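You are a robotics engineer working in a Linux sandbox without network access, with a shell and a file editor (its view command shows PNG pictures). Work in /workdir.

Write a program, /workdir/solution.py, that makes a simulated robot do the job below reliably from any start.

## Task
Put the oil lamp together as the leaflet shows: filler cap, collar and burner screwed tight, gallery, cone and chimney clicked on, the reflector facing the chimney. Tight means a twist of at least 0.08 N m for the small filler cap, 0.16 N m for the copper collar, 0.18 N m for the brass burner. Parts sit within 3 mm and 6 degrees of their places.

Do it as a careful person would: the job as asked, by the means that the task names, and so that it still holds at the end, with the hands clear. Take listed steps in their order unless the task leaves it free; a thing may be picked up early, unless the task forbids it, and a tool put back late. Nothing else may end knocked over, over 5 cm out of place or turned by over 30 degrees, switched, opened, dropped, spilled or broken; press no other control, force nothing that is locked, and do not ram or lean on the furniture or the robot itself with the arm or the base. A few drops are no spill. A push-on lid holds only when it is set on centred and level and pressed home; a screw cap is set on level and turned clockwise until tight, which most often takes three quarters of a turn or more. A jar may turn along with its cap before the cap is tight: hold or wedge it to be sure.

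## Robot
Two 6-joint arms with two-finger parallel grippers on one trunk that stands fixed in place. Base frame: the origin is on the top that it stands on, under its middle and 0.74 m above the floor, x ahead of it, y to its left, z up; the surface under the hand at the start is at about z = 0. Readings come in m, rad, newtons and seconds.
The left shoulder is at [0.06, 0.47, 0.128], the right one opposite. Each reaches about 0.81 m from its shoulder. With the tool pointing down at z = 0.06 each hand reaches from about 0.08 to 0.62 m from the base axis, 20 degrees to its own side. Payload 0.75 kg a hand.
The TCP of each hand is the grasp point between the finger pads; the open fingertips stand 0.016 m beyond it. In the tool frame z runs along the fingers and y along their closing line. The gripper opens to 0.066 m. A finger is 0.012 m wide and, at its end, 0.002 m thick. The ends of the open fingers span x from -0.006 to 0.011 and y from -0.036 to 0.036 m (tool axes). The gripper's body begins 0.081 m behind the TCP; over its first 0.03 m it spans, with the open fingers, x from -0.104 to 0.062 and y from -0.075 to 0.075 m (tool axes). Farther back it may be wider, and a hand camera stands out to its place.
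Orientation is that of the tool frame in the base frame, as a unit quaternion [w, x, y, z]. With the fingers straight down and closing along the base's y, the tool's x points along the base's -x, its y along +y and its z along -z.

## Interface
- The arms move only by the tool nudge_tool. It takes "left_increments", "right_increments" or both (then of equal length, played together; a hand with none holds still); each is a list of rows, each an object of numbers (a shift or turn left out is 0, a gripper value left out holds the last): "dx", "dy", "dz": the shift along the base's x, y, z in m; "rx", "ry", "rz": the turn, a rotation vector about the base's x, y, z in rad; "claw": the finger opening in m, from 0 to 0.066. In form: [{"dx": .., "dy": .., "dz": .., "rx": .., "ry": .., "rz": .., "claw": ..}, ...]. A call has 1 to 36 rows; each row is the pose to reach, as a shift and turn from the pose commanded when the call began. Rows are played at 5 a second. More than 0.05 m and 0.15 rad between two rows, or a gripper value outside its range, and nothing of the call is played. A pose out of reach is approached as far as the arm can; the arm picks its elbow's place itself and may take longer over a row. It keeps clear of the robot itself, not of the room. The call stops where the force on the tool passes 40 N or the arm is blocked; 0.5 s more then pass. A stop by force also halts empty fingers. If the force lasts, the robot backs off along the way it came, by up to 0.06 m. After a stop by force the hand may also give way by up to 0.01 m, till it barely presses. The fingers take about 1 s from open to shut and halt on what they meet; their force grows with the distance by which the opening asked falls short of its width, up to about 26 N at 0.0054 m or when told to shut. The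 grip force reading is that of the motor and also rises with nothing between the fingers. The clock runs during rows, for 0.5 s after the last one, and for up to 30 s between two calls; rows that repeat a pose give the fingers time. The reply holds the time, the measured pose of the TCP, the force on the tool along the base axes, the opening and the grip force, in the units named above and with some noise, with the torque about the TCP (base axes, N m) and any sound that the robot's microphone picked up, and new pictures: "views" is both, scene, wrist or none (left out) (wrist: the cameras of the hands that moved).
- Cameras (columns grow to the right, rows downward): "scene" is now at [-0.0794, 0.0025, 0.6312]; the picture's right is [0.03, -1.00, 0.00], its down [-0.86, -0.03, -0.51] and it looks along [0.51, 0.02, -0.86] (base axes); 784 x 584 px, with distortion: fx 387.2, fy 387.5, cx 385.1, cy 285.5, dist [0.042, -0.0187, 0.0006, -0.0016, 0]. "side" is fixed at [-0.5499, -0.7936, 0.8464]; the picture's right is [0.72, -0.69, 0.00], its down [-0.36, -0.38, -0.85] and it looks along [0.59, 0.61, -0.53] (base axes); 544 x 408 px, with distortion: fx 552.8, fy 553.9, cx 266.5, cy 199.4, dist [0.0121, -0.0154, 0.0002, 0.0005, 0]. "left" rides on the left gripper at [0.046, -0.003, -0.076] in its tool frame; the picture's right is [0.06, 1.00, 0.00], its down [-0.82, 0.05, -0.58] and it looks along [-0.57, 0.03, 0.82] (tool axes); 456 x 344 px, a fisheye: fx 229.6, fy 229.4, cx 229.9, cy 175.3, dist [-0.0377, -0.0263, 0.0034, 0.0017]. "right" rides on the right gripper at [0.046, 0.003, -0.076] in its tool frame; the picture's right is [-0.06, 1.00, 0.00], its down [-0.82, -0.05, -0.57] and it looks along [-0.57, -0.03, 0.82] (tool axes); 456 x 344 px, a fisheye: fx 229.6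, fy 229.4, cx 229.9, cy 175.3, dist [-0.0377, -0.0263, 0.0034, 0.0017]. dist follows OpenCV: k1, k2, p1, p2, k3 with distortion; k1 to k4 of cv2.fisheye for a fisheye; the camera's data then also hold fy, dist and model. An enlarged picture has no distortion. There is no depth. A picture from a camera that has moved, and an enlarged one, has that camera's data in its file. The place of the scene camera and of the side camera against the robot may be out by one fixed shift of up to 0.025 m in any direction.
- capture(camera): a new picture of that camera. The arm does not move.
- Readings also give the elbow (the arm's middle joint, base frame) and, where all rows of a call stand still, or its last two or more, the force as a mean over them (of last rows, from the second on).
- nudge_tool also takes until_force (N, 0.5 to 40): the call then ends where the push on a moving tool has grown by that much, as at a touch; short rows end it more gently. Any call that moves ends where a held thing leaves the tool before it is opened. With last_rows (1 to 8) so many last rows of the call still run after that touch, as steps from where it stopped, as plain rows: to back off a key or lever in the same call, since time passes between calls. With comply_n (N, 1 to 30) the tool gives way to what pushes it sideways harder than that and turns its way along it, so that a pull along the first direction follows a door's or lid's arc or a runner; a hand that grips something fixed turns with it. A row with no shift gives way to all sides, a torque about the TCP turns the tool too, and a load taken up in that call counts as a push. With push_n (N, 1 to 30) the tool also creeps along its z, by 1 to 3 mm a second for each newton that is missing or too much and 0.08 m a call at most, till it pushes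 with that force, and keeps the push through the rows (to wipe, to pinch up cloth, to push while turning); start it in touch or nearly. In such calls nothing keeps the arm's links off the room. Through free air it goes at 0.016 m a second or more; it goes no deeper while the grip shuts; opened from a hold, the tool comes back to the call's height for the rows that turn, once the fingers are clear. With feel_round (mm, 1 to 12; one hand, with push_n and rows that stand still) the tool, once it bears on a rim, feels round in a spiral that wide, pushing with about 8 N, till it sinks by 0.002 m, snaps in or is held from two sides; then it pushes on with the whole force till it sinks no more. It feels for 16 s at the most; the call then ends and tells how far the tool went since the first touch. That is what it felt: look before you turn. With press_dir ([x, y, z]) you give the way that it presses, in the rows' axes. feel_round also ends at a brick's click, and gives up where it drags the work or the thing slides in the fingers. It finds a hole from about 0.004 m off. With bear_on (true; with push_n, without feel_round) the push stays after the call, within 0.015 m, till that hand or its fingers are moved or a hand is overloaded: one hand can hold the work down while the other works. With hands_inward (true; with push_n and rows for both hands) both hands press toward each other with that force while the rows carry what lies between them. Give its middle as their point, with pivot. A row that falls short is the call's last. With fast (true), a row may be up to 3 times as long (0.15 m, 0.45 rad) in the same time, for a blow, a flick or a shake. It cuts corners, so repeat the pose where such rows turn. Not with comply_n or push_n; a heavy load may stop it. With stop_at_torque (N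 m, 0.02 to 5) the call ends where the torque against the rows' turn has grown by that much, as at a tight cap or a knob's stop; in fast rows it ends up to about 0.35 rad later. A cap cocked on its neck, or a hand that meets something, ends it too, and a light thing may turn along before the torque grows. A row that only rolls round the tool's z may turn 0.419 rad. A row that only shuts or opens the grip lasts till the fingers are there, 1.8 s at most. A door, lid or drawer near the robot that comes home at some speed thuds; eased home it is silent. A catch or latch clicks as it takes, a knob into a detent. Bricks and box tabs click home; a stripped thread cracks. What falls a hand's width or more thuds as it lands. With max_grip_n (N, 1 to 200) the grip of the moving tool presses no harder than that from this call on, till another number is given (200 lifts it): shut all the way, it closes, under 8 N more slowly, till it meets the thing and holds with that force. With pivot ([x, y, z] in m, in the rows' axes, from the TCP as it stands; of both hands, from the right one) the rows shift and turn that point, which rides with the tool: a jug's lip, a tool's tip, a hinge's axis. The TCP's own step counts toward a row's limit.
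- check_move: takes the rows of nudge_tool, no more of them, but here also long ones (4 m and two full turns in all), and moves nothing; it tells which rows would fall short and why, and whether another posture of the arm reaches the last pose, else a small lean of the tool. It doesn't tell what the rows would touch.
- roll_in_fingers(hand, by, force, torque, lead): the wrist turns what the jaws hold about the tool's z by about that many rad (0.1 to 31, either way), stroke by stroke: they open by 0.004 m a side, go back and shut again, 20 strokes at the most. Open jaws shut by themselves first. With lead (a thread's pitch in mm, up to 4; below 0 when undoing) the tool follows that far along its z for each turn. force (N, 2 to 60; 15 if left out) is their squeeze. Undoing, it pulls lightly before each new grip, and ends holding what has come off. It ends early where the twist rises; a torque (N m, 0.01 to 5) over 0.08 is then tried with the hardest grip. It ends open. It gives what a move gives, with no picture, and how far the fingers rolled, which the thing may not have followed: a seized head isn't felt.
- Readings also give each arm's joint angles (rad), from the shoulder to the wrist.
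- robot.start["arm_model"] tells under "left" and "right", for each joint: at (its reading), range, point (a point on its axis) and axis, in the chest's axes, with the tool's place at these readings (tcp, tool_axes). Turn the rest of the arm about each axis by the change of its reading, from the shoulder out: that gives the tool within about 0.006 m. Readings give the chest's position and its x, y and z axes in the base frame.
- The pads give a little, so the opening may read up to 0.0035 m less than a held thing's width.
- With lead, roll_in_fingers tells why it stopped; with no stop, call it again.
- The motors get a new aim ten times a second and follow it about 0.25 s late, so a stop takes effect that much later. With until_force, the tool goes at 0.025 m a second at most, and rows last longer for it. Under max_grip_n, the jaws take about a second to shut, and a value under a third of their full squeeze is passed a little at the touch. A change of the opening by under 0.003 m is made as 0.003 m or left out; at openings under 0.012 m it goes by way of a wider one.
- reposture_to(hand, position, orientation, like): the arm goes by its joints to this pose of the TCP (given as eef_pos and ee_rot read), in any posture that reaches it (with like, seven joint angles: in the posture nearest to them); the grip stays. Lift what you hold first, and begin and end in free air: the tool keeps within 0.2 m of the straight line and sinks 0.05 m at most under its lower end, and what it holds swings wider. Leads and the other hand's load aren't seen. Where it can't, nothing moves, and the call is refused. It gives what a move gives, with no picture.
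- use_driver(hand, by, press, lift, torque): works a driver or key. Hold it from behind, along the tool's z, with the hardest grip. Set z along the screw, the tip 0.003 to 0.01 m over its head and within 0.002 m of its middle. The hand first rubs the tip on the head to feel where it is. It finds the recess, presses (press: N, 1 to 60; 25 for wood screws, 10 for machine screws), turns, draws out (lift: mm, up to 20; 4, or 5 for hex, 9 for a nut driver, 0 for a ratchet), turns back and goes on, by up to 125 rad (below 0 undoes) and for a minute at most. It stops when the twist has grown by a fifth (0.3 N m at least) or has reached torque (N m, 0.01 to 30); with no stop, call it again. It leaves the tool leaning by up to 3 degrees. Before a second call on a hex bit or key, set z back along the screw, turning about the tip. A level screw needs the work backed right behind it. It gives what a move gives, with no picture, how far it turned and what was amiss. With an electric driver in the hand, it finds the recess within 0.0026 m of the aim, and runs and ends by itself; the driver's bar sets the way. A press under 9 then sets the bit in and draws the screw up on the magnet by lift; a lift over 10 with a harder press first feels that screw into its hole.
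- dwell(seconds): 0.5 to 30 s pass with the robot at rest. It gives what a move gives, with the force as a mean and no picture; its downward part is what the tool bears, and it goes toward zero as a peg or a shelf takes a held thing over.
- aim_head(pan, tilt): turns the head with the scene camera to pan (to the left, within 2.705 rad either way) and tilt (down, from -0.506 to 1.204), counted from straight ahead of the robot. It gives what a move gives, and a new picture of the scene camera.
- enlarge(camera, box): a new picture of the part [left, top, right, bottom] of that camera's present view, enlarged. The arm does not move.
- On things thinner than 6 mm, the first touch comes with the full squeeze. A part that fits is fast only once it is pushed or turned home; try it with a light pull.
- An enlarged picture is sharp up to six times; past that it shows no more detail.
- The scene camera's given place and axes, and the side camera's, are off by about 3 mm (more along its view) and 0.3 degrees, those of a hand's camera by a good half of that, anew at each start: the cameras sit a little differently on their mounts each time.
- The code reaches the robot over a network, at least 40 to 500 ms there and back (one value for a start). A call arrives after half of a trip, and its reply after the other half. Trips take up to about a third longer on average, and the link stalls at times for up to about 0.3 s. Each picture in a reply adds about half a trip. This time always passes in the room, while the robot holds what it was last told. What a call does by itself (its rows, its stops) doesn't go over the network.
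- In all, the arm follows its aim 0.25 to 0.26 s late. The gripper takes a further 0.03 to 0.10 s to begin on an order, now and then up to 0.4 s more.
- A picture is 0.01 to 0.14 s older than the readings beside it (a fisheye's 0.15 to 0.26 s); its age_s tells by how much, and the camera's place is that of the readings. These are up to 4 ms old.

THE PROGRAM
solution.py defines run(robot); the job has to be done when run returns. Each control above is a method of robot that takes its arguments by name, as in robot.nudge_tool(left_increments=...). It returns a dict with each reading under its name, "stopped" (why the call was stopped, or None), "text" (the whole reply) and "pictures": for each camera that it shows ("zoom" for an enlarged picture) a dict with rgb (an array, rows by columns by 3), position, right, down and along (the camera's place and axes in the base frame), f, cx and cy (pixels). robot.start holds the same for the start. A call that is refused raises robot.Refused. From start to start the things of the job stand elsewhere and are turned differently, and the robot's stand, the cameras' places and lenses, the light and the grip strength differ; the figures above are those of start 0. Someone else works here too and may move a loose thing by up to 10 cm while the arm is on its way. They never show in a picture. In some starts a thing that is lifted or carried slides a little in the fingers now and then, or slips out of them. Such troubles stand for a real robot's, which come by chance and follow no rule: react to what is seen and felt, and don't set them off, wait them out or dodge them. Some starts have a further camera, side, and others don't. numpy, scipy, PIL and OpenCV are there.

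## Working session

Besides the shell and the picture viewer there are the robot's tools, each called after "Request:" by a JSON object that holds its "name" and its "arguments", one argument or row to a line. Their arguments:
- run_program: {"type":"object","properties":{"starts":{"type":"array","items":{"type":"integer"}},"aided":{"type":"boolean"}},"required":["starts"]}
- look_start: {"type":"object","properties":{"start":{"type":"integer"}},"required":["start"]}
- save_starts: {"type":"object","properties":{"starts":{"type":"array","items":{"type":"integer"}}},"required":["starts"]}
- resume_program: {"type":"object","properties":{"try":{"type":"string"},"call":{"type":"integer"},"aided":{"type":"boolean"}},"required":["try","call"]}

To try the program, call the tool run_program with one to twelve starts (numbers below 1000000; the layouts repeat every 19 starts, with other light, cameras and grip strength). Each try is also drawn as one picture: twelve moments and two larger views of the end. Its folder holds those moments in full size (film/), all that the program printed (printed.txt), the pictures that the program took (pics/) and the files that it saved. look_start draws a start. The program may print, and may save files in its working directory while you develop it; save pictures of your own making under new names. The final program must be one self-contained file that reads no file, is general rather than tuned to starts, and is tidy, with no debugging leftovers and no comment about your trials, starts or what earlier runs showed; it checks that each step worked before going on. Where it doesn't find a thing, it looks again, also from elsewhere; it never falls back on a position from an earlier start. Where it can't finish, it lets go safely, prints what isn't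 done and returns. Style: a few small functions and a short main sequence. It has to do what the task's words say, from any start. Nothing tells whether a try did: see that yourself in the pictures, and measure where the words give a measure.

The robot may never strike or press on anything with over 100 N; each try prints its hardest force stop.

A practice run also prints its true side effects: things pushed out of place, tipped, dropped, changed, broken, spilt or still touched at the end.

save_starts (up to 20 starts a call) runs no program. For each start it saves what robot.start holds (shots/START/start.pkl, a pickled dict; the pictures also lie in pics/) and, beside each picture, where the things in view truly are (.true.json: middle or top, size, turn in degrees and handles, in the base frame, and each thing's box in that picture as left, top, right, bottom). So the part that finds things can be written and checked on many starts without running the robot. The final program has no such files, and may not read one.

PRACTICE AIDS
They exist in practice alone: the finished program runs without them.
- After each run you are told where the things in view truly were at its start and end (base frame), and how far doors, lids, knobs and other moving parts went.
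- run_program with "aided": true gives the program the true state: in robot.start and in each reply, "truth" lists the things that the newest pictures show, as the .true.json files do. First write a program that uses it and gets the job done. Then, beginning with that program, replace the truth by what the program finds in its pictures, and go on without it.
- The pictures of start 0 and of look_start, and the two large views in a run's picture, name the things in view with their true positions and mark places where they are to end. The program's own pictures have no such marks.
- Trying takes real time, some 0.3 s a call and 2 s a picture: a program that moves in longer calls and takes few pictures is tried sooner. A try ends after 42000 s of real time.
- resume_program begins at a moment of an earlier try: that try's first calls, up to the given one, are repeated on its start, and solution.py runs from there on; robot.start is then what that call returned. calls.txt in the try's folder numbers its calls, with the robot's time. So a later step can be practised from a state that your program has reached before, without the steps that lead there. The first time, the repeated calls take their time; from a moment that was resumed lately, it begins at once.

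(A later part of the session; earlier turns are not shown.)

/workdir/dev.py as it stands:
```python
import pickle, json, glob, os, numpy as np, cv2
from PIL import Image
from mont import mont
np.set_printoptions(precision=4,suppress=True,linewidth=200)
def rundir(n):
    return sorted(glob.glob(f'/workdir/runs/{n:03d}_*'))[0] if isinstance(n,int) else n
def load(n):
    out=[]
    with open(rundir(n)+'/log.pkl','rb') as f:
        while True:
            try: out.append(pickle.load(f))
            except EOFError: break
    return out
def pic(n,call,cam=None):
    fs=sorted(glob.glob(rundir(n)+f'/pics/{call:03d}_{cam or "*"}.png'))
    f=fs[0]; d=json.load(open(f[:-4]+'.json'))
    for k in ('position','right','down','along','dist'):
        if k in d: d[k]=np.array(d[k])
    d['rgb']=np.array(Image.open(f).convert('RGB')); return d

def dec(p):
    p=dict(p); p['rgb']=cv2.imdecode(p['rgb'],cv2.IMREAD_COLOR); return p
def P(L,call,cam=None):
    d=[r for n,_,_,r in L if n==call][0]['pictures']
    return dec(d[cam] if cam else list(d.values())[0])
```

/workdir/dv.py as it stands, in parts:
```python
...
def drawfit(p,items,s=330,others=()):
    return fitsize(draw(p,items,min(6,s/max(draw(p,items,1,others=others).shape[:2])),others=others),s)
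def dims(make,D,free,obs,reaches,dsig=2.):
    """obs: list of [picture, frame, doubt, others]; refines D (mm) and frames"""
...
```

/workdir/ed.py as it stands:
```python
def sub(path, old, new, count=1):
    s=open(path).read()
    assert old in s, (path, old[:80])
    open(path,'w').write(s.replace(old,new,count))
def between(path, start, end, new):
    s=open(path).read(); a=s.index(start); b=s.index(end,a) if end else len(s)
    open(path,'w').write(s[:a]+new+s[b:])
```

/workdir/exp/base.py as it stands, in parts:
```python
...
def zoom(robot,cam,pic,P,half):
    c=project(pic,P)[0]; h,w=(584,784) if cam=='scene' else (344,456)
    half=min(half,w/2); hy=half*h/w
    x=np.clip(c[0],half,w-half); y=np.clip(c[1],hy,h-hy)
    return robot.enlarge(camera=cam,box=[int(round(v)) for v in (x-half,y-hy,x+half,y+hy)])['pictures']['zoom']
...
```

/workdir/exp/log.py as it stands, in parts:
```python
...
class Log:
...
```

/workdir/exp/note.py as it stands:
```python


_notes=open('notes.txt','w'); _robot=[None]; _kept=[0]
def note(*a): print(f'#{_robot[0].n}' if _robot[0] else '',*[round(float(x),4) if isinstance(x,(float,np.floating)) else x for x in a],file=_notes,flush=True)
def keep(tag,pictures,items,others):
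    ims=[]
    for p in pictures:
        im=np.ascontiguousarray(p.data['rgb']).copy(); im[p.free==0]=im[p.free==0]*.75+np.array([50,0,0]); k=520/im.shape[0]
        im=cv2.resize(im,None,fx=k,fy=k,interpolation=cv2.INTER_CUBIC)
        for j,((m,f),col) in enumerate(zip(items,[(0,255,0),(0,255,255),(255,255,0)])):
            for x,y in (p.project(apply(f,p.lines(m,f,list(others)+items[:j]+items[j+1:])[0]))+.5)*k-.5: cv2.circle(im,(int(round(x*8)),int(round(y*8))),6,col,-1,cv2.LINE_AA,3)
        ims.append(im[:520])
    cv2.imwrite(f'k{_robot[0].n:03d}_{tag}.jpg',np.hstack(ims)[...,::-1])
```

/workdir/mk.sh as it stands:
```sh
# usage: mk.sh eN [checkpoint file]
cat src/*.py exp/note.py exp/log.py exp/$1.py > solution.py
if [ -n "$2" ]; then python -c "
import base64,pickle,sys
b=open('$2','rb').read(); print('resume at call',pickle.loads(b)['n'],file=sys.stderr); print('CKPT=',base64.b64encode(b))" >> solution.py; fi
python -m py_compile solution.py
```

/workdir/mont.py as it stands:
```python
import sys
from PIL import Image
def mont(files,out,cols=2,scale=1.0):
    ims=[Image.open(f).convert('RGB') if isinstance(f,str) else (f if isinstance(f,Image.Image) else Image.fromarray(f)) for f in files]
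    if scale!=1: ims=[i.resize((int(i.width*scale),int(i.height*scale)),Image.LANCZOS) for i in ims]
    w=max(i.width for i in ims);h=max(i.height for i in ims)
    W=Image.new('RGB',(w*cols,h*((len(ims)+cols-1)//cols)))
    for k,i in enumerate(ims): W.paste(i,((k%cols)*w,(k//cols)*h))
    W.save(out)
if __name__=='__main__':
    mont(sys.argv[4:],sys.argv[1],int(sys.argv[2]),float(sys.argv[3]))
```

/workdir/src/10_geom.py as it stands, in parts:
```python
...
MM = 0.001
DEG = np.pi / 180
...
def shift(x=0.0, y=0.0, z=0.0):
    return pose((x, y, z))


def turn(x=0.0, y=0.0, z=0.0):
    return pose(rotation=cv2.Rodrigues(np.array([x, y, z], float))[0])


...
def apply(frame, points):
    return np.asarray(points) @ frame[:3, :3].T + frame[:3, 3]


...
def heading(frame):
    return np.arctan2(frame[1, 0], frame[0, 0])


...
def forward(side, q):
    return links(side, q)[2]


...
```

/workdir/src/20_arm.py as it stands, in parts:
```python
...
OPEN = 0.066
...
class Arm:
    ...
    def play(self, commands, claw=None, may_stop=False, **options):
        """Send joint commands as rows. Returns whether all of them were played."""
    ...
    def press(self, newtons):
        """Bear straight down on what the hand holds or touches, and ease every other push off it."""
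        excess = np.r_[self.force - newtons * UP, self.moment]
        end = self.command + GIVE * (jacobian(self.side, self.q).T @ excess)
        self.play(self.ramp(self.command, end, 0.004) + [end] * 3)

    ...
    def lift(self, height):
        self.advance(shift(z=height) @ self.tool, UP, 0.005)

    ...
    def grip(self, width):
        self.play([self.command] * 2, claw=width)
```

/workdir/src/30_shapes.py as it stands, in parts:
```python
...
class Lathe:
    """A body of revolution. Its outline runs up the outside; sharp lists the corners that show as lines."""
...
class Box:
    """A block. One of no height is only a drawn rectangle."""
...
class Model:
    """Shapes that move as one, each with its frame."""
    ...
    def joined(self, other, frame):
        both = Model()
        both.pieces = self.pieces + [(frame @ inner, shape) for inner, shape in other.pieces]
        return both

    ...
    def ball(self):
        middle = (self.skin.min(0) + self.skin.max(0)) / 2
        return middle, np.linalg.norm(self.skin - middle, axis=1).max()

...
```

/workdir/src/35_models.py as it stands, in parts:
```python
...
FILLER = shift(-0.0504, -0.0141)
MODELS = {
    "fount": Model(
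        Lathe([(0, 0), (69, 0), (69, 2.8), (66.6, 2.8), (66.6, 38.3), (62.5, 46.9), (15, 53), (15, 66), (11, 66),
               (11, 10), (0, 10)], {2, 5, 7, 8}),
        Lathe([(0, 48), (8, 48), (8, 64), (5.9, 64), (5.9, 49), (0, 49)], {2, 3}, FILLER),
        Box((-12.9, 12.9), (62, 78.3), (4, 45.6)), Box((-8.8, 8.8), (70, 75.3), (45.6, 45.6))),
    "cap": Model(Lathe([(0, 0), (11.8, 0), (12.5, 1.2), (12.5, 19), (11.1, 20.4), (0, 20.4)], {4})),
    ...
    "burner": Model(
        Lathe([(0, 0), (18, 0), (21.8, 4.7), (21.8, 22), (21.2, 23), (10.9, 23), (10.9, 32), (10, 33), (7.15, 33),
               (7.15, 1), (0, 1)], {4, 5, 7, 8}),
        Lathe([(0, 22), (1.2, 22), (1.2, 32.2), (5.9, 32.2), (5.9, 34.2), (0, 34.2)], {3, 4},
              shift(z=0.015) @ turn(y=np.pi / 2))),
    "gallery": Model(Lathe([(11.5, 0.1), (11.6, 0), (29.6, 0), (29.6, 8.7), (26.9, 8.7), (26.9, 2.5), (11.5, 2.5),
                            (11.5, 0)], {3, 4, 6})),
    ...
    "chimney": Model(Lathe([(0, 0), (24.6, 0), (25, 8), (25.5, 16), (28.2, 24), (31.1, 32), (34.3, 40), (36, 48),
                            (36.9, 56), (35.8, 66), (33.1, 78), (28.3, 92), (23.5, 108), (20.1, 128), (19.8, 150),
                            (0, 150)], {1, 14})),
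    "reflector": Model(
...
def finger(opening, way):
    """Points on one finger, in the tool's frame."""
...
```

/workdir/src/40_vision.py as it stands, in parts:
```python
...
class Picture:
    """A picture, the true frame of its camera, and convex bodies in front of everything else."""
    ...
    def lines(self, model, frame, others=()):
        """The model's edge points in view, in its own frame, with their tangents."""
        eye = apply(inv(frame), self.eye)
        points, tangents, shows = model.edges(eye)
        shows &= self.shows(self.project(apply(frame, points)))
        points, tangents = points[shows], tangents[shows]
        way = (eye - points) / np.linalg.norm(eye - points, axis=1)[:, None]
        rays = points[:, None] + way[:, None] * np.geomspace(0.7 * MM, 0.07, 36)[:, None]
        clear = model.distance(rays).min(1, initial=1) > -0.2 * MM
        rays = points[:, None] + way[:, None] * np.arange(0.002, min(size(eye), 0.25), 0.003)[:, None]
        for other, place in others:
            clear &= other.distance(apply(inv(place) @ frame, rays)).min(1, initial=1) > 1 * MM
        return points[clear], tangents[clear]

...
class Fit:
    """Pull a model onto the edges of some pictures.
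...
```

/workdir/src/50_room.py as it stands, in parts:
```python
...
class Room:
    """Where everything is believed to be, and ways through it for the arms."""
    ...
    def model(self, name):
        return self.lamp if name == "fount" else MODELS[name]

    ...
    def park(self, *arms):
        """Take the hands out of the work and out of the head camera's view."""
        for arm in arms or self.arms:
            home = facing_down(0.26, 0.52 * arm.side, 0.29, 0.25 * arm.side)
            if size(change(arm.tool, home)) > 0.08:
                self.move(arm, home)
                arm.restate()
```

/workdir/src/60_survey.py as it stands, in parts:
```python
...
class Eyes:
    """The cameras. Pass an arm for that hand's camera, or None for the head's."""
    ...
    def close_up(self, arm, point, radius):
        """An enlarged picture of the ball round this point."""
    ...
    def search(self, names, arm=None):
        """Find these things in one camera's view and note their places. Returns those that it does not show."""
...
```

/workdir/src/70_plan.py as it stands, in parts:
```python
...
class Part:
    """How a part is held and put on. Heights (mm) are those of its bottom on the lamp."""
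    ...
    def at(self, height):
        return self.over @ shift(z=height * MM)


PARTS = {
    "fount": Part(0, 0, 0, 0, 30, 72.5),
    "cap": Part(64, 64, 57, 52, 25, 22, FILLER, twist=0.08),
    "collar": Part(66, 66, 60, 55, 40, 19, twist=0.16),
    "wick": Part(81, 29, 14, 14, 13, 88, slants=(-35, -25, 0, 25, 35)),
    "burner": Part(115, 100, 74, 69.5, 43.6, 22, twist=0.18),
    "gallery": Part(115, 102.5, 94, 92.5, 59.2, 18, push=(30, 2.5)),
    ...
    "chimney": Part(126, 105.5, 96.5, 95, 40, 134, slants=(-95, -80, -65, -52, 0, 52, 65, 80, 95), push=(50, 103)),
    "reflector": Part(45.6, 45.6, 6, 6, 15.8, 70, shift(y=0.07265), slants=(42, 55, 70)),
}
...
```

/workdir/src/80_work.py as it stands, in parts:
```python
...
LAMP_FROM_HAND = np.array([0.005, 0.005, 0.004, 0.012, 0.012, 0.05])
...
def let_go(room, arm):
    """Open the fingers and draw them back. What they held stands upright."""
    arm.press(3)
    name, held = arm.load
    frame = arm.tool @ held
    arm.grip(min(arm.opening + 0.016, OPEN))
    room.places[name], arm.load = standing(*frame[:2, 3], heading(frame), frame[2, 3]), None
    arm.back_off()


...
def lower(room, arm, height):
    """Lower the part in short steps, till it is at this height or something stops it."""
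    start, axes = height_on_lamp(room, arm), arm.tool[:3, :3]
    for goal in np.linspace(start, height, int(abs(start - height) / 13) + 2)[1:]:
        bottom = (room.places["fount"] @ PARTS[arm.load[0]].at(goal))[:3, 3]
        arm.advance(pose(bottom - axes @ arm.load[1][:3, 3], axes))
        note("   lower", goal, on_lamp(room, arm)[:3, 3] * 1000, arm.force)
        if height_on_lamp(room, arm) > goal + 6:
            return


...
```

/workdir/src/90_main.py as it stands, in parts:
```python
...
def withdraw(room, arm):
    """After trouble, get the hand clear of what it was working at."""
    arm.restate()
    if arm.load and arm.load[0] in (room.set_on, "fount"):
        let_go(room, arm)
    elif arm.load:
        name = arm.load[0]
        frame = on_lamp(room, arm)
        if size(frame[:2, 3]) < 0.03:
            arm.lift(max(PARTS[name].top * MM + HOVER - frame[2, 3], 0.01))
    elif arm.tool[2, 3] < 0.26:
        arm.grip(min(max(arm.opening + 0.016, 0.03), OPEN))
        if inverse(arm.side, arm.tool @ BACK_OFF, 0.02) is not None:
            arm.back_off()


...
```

View /tmp/m.png

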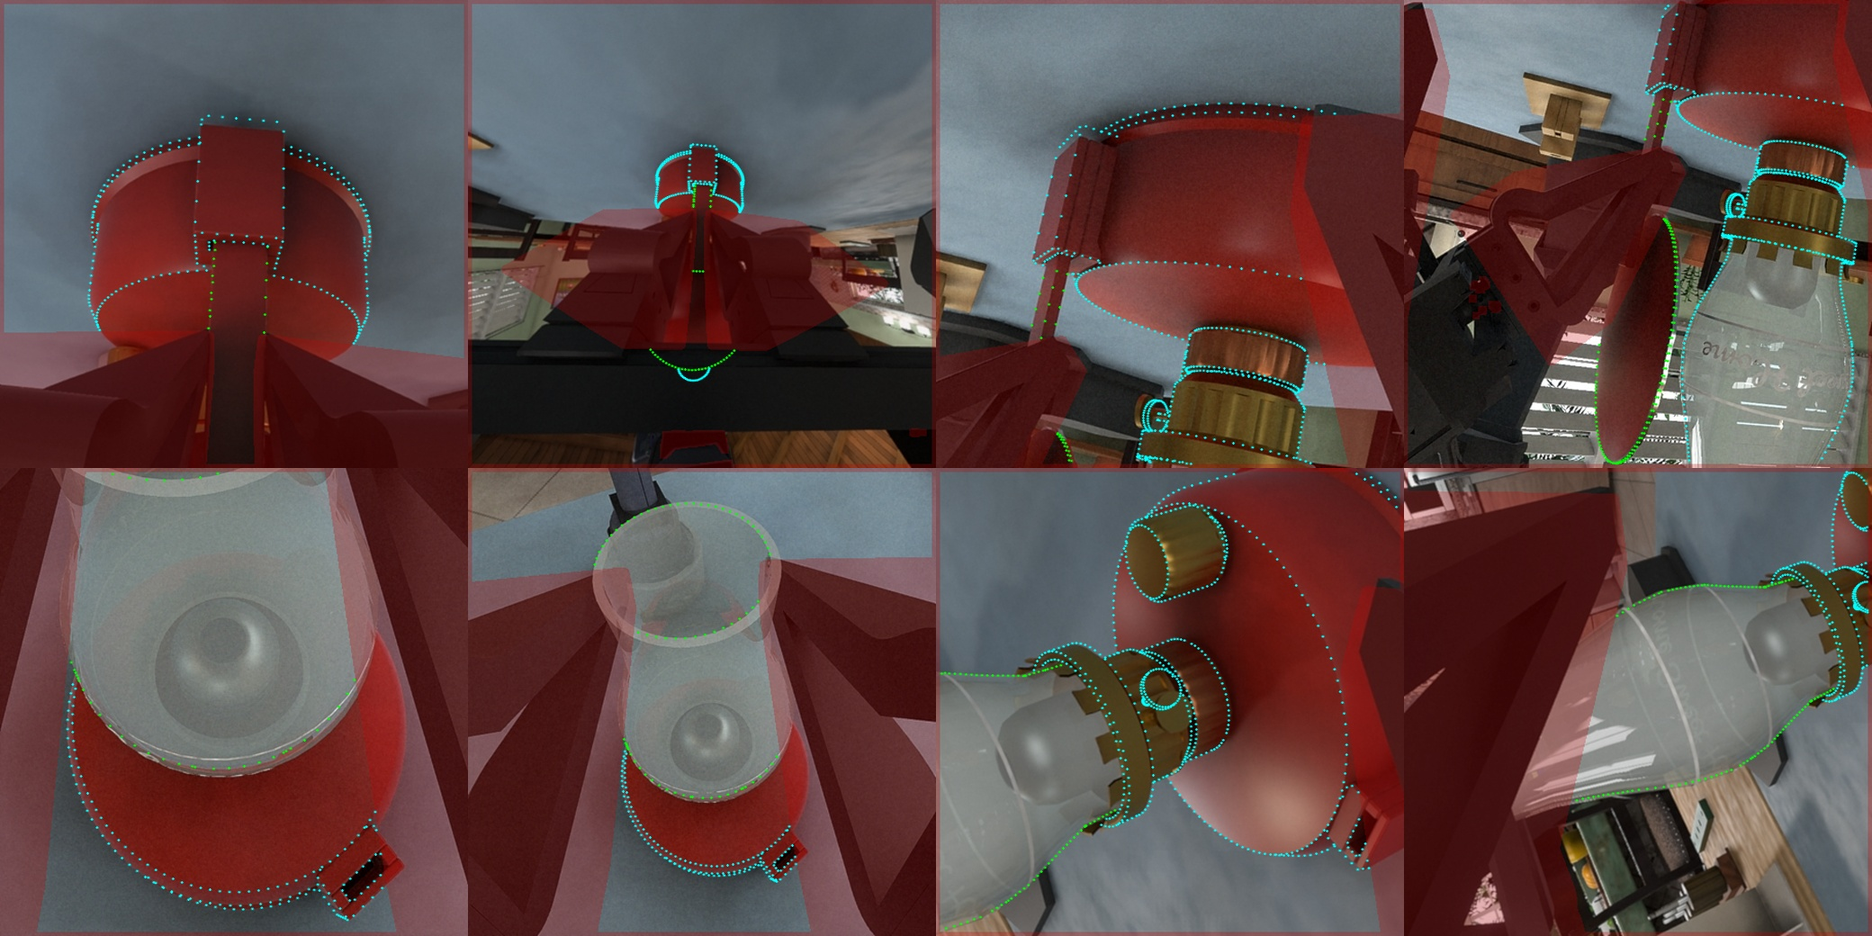

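```bash
cd /workdir; cat > t14.py <<'E'
from dv import *
L=load('runs/039_start0'); st=pickle.load(open('runs/039_start0/ck_chimney.pkl','rb'))
A={a['name']:a for a in st['arms']}
def hp(k,hand):
    r=[r for n,_,_,r in L if n<=k and hand+'_eef_pos' in r][-1]; q=np.array(r[hand+'_joint angles'])[[0,1,3,4,5,6]]; a=A[hand]
    tool=forward(a['side'],q+a['offsets']); return Picture(P(L,k),tool@a['mount'],[apply(tool,finger(r[hand+'_opening'],w)) for w in (1,-1)])
f=st['room']['places']['fount']
ims=[]
for k,h in ((758,'left'),(760,'right'),(781,'left'),(783,'right'),(952,'right'),(706,'left')):
    p=hp(k,h); ims.append(cv2.resize(p.data['rgb'],None,fx=1.4,fy=1.4,interpolation=cv2.INTER_CUBIC))
mont(ims,'/tmp/m.png',3)
E
python t14.py
```

```text
(no output)
```

View /tmp/m.png

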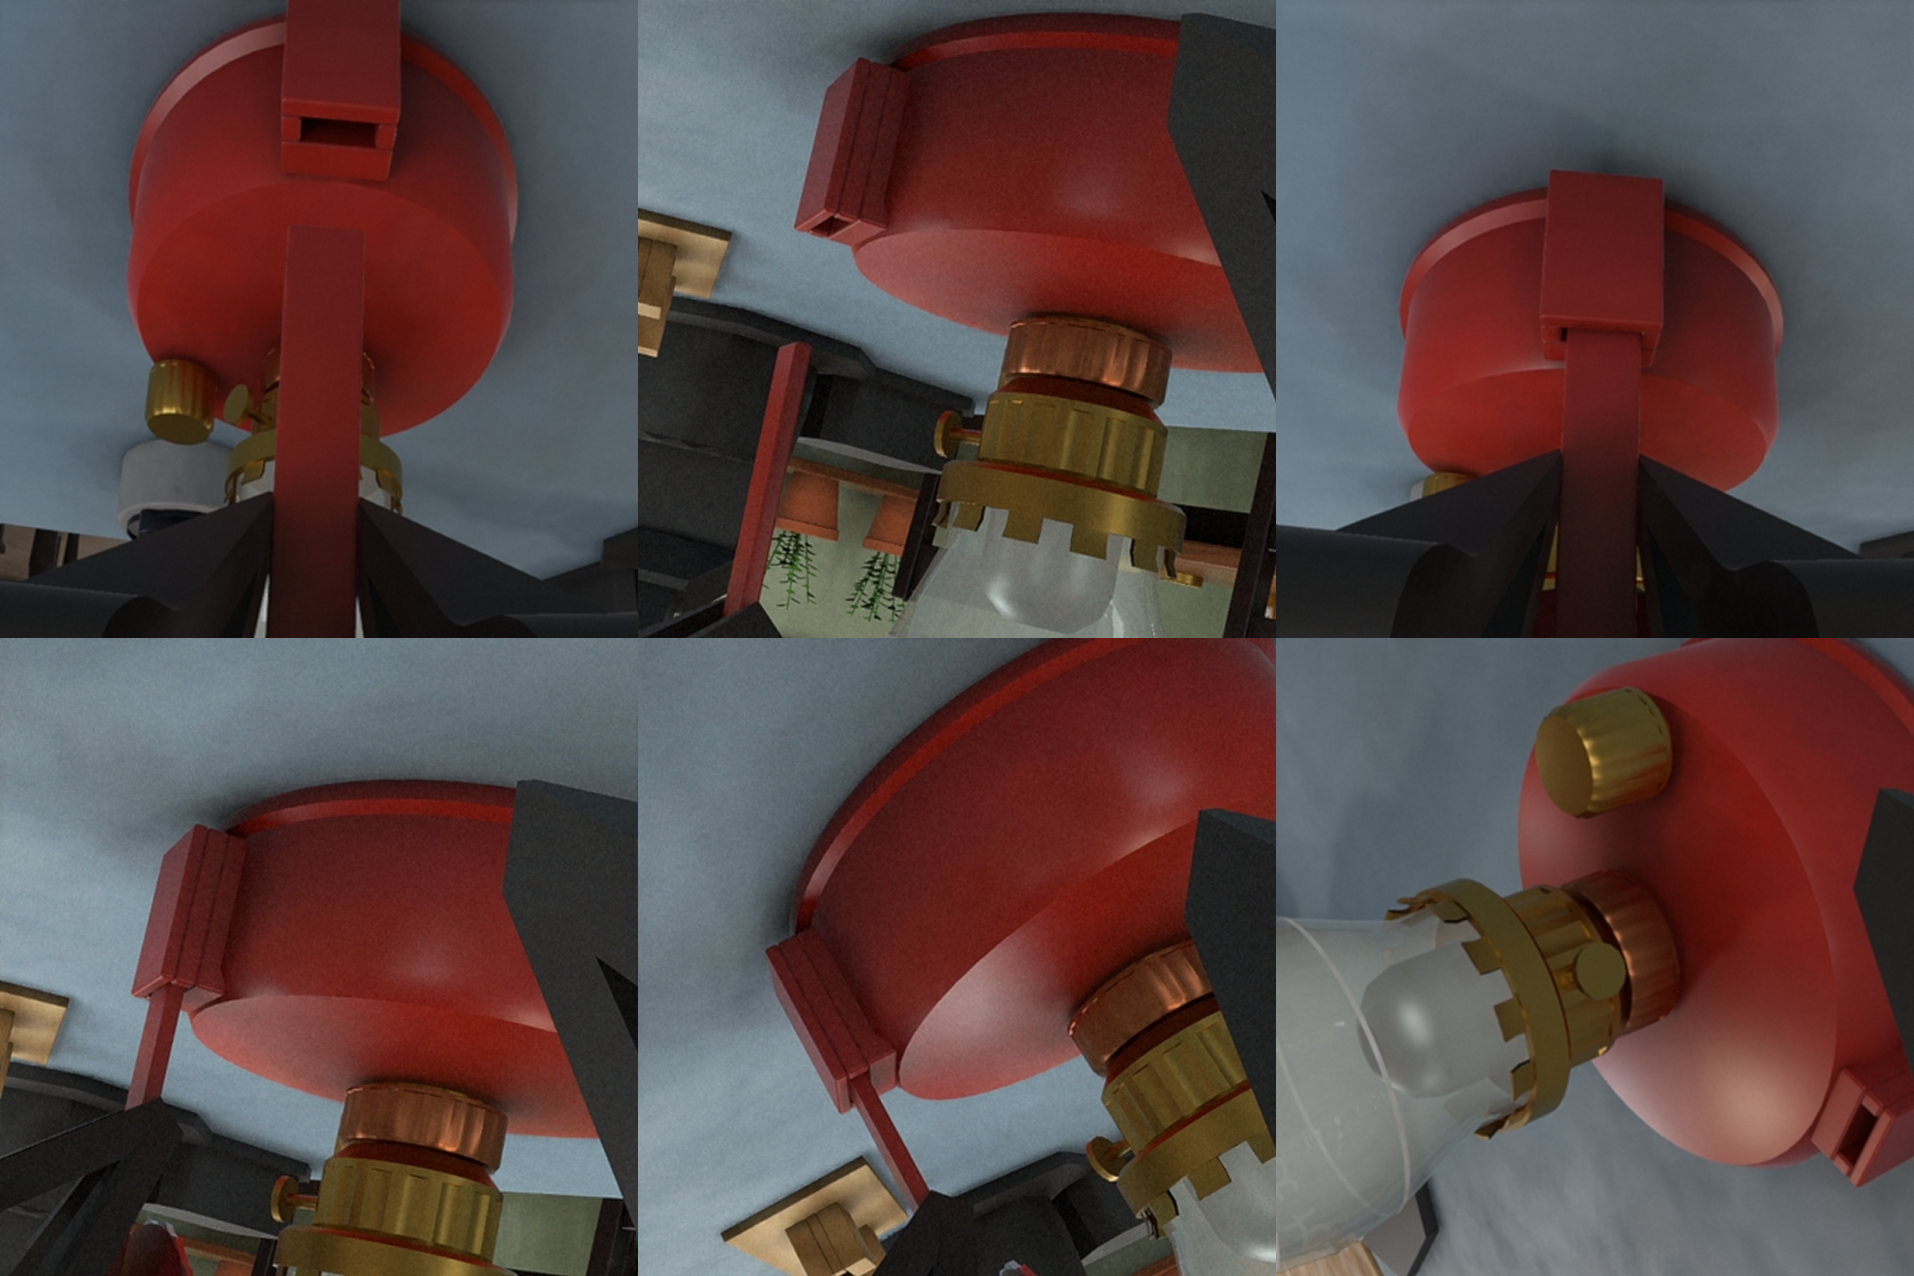

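```bash
cd /workdir; cat > t15.py <<'E'
from dv import *
st=pickle.load(open('runs/039_start0/ck_chimney.pkl','rb'))
A={a['name']:a for a in st['arms']}
def hp(L,k):
    hand=[kw for n,_,kw,r in L if n==k][0]['camera']
    if hand=='scene': return Picture(P(L,k),st['eyes']['head_frame'])
    r=[r for n,_,_,r in L if n<=k and hand+'_eef_pos' in r][-1]; q=np.array(r[hand+'_joint angles'])[[0,1,3,4,5,6]]; a=A[hand]
    tool=forward(a['side'],q+a['offsets']); return Picture(P(L,k),tool@a['mount'],[apply(tool,finger(r[hand+'_opening'],w)) for w in (1,-1)])
L=load('runs/039_start0'); f=st['room']['places']['fount']; M=st['room']['mounted']
D=dict(f0=.1,f1=3,f2=5,rw=66.6,s1=38.3,r2=62.5,s2=46.9,s3=53,bx=12.9,b0=8,b1=45.6,by=78.3,sx=8.8,s0=70,sy=75.3,capz=52,colz=55,burz=69.5,galz=92.5,chz=95,knob=151,
  gr=29.6,gh=8.7,kz=15,k0=32.2,k1=34.2,kr=5.9,br=21.8,b2=4.7,b3=18,cr=20,ch=12.3)
def make(g):
    m=Model(Lathe([(0,g.f0),(69,g.f0),(69,g.f1),(g.rw,g.f2),(g.rw,g.s1),(g.r2,g.s2),(15,g.s3),(15,66),(0,66)],{1,2,3,5}),
      Box((-g.bx,g.bx),(62,g.by),(g.b0,g.b1)),Box((-g.sx,g.sx),(g.s0,g.sy),(g.b1,g.b1)))
    bur=Model(Lathe([(0,0),(g.b3,0),(g.br,g.b2),(g.br,22),(21.2,23),(0,23)],{2}),Lathe([(0,22),(1.2,22),(1.2,g.k0),(g.kr,g.k0),(g.kr,g.k1),(0,g.k1)],{3,4},shift(z=g.kz*MM)@turn(y=np.pi/2)))
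    gal=Model(Lathe([(11.5,.1),(11.6,0),(g.gr,0),(g.gr,g.gh),(26.9,g.gh),(26.9,2.5),(11.5,2.5),(11.5,0)],{2,3}))
    col=Model(Lathe([(0,0),(19,0),(g.cr,1.4),(g.cr,g.ch),(19.1,13.3),(13,13.3),(13,20),(0,20)],{4}))
    for mm,fr in ((MODELS['cap'],FILLER@shift(z=g.capz*MM)),(col,shift(z=g.colz*MM)),(bur,shift(z=g.burz*MM)@turn(z=g.knob*DEG)),(gal,shift(z=g.galz*MM)),(MODELS['chimney'],shift(z=g.chz*MM))): m=m.joined(mm,fr)
    return m
print(heading(M['burner'])/DEG)
D['knob']=138
obs=[]
m=make(type('G',(),D))
for k in (758,760,765,773,775,781,783,929,931,942,952,1099,1114,1115,739,925,1093):
    p=hp(L,k); oth=[(MODELS['reflector'],f@PARTS['reflector'].at(45))] if k not in(739,925,1093) else []
    fit=Fit(m,[p],f,LAMP_FROM_HAND,oth); obs.append([p,fit.frame,LAMP_FROM_HAND,oth])
D,m=dims(make,D,[k for k in D if k!='f0'],obs,(10,8,6,4,4,3,3),2.5)
mont([drawfit(o[0],[(m,o[1])],480,o[3]) for o in obs[:2]+obs[8:9]+obs[10:12]+obs[14:15]],'/tmp/m.png',3)
E
python t15.py
```

```text
151.05110612748155
f1=4.03, f2=6.25, rw=66.13, s1=37.27(0.2), r2=62.20, s2=46.26, s3=53.00(2.5), bx=13.03, b0=7.46, b1=45.09, by=77.98, sx=8.66, s0=69.45, sy=75.26, capz=50.94, colz=54.16, burz=66.57, galz=91.54, chz=93.57, knob=137.85, gr=29.43, gh=9.80, kz=16.68, k0=32.14, k1=34.24, kr=5.89, br=21.92, b2=6.60, b3=14.88, cr=20.00, ch=11.66(0.2)
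match [0.84 0.85 0.88 0.9  0.85 0.91 0.89 0.85 0.84 0.91 0.85 0.86 0.85 0.87 0.78 0.82 0.83]
```

View /tmp/m.png

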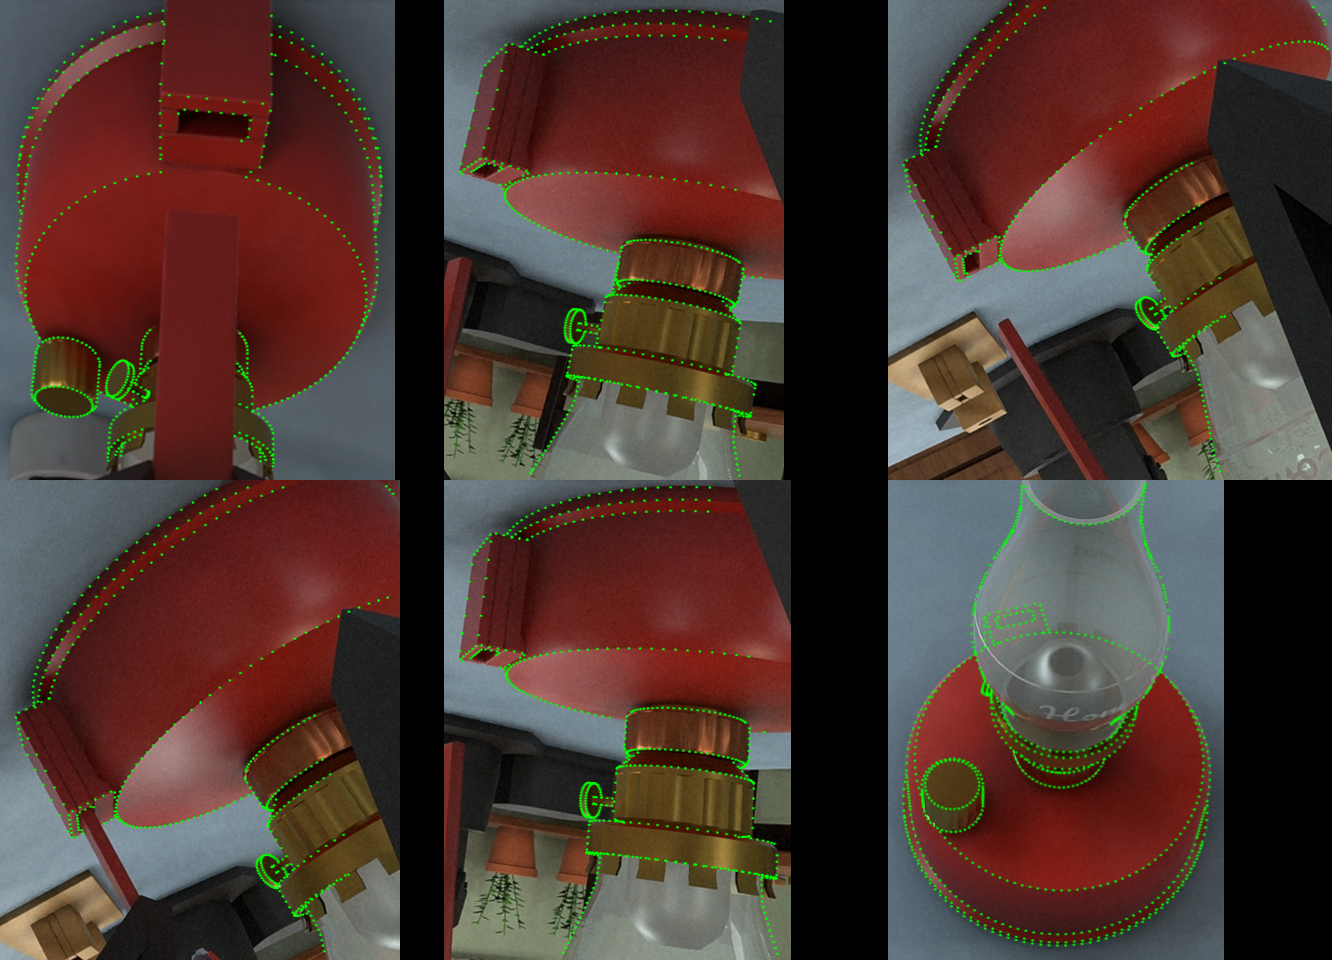

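```bash
cd /workdir; cat > /tmp/p.py <<'E'
from ed import *
between('src/35_models.py','        Lathe([(0, 0), (69, 0)','        Lathe([(0, 48)','''        Lathe([(0, 0.6), (69, 0.6), (69, 4.7), (66.2, 6.9), (66.2, 38), (62.3, 46.9), (15, 53), (15, 66), (11, 66),
               (11, 10), (0, 10)], {2, 5, 7, 8}),
''')
sub('src/35_models.py','Box((-12.9, 12.9), (62, 78.3), (4, 45.6)), Box((-8.8, 8.8), (70, 75.3), (45.6, 45.6))','Box((-13, 13), (62, 78.1), (8.1, 45.7)), Box((-8.7, 8.7), (69.7, 75.3), (45.7, 45.7))')
between('src/35_models.py','        Lathe([(0, 0), (18, 0), (21.8','        Lathe([(0, 22)','''        Lathe([(0, 0), (15.8, 0), (21.9, 5.7), (21.9, 23), (21.2, 24), (10.9, 24), (10.9, 33), (10, 34), (7.15, 34),
               (7.15, 1), (0, 1)], {2, 4, 5, 7, 8}),
''')
sub('src/35_models.py','shift(z=0.015) @ turn(y=np.pi / 2)','shift(z=0.016) @ turn(y=np.pi / 2)')
sub('src/35_models.py','(29.6, 0), (29.6, 8.7), (26.9, 8.7)','(29.5, 0), (29.5, 9.5), (26.9, 9.5)')
sub('src/35_models.py','''(19.8, 150),
                            (0, 150)], {1, 14}))''','''(19.8, 150),
                            (17.5, 150), (17.5, 140), (0, 140)], {1, 14, 15}))''')
sub('src/40_vision.py','np.geomspace(0.7 * MM, 0.07, 36)','np.geomspace(0.7 * MM, max(0.07, 1.5 * model.ball[1]), 40)')
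sub('src/70_plan.py','Part(115, 100, 74, 69.5, 43.6, 22, twist=0.18)','Part(115, 99, 73, 68.4, 43.6, 23, twist=0.18)')
sub('src/70_plan.py','Part(45.6, 45.6, 6, 6, 15.8, 70, shift(y=0.07265)','Part(45.7, 45.7, 14.5, 14.5, 15.8, 72, shift(y=0.0725)')
sub('src/80_work.py','''    arm.press(3)
    arm.lift(above)''','''    arm.press(3)
    arm.grip(arm.opening + 0.008)
    arm.lift(above)''')
sub('src/20_arm.py','''        self.play([self.command] * 2, claw=width)''','''        self.play([self.command] * 2, claw=min(width, OPEN))''')
sub('src/80_work.py','arm.grip(min(arm.opening + 0.016, OPEN))','arm.grip(arm.opening + 0.016)')
sub('src/90_main.py','arm.grip(min(max(arm.opening + 0.016, 0.03), OPEN))','arm.grip(max(arm.opening + 0.016, 0.03))')
sub('src/80_work.py','for goal in np.linspace(start, height, int(abs(start - height) / 13) + 2)[1:]:','for goal in np.linspace(start, height, int((abs(start - height) - 2) / 13) + 2)[1:] if start > height + 2 else ():')
E
python /tmp/p.py; ls runs | head -12; ls runs/001*/pics runs/002*/pics | grep -c zoom; python - <<'E'
import glob,json
for f in sorted(glob.glob('/workdir/runs/00[1-4]_start0/pics/*zoom.png'))[:40]: print(f[14:],end=' ')
E
```

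```text
002_start1
003_start1
004_start1
005_start1
006_start0
006_start14
006_start16
006_start2
006_start4
006_start7
007_start11
007_start3
2ls: cannot access 'runs/001*/pics': No such file or directory
```

```bash
cd /workdir; cat > exp/e21.py <<'E'
def run(robot):
    robot=Log(robot); room=Room(robot); eyes=Eyes(room); room.park(); eyes.search(['leaflet'])
    f=room.places['leaflet']@turn(x=60*DEG)
    for i,x in enumerate((-.14,0,.14)):
        p=eyes.close_up(None,apply(f,[x,.045,0]),.05); cv2.imwrite(f'leaf{i}.png',p.data['rgb'][...,::-1])
E
sh mk.sh e21
```

```text
(no output)
```

Request:
{"name": "run_program", "arguments": {
  "starts": [0]
}}

```text
start 0: the program ran to its end; ended at 13 s after 8 calls; force stops 0; side effects: none; picture: runs/040_start0/film.png
truly, at the start (base frame, m): lamp fount middle [0.255, -0.079, 0.033], turned -109.0 degrees; lamp wick middle [0.178, 0.341, 0.056], turned -66.0 degrees; tin reflector middle [0.202, 0.271, 0.097], turned -66.0 degrees; small filler cap middle [0.172, 0.076, 0.01], turned -16.0 degrees; copper collar middle [0.238, 0.122, 0.013], turned -175.0 degrees; brass burner middle [0.142, 0.148, 0.017], turned 111.0 degrees; pronged gallery middle [0.073, -0.173, 0.007], turned -81.0 degrees; flame cone middle [0.352, 0.13, 0.016], turned 43.0 degrees; glass chimney middle [0.31, -0.274, 0.031], turned 11.0 degrees; leaflet middle [0.519, -0.015, 0.133], turned -85.0 degrees; wick holder middle [0.197, 0.299, 0.023], turned -66.0 degrees
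truly, at the end (base frame, m): lamp fount middle [0.255, -0.079, 0.033], turned -109.0 degrees; lamp wick middle [0.178, 0.341, 0.056], turned -66.0 degrees; tin reflector middle [0.202, 0.271, 0.097], turned -66.0 degrees; small filler cap middle [0.172, 0.076, 0.01], turned -16.0 degrees; copper collar middle [0.238, 0.122, 0.013], turned -175.0 degrees; brass burner middle [0.142, 0.148, 0.017], turned 111.0 degrees; pronged gallery middle [0.073, -0.173, 0.007], turned -81.0 degrees; flame cone middle [0.352, 0.13, 0.016], turned 43.0 degrees; glass chimney middle [0.31, -0.274, 0.031], turned 11.0 degrees; wick holder middle [0.197, 0.299, 0.023], turned -66.0 degrees; leaflet middle [0.43, -0.781, 0.133], turned 0.0 degrees
```

```bash
cd /workdir; python mont.py /tmp/m.png 2 1.2 runs/040_start0/leaf[01].png
```

```text
(no output)
```

View /tmp/m.png

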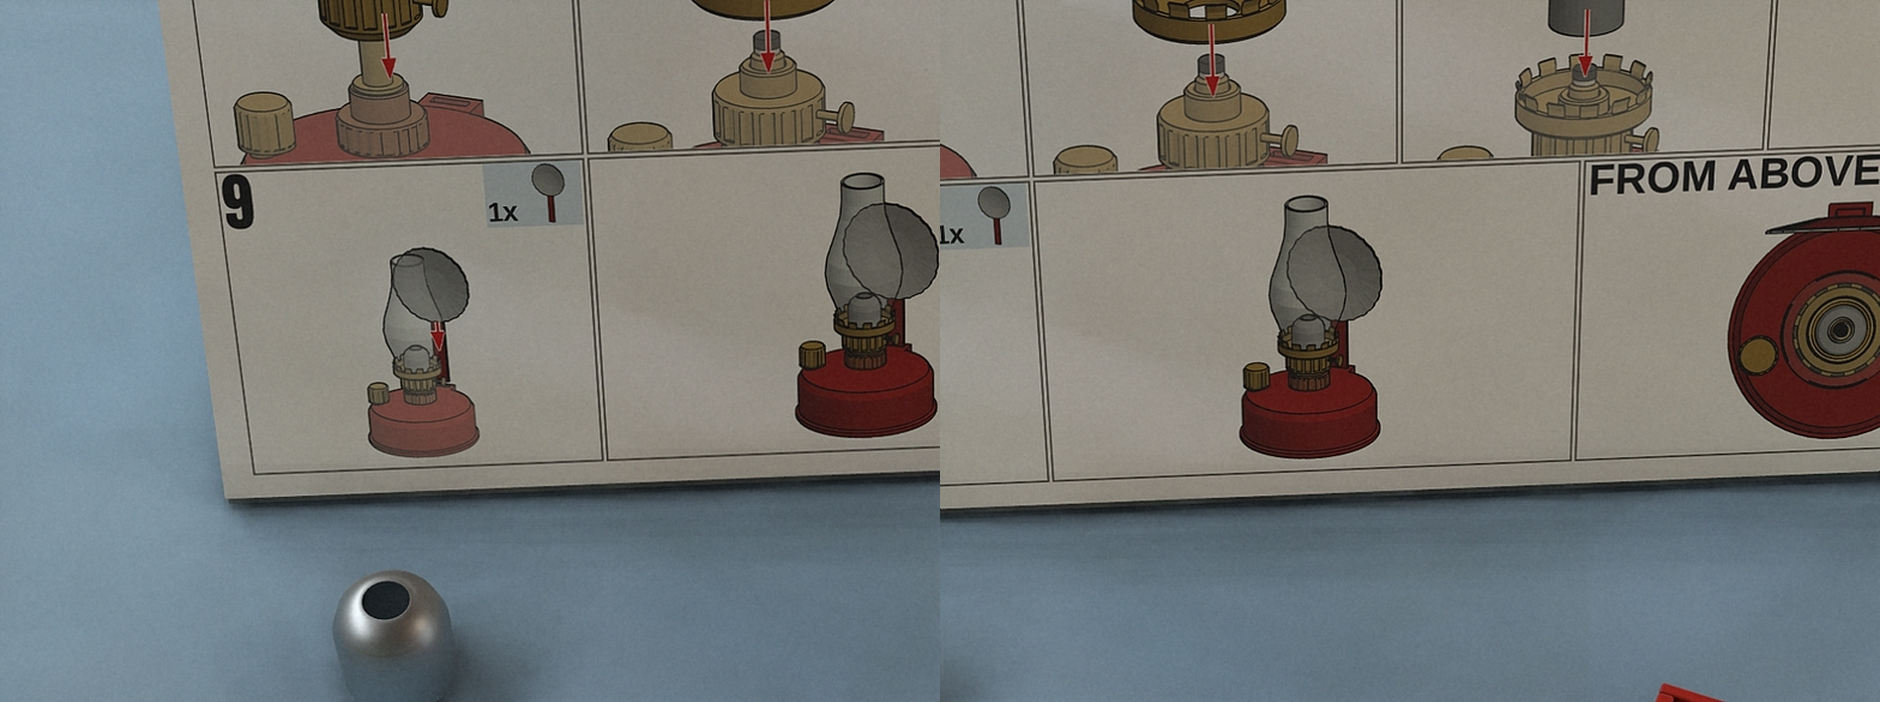

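```bash
cd /workdir; sh mk.sh e20
```

```text
(no output)
```

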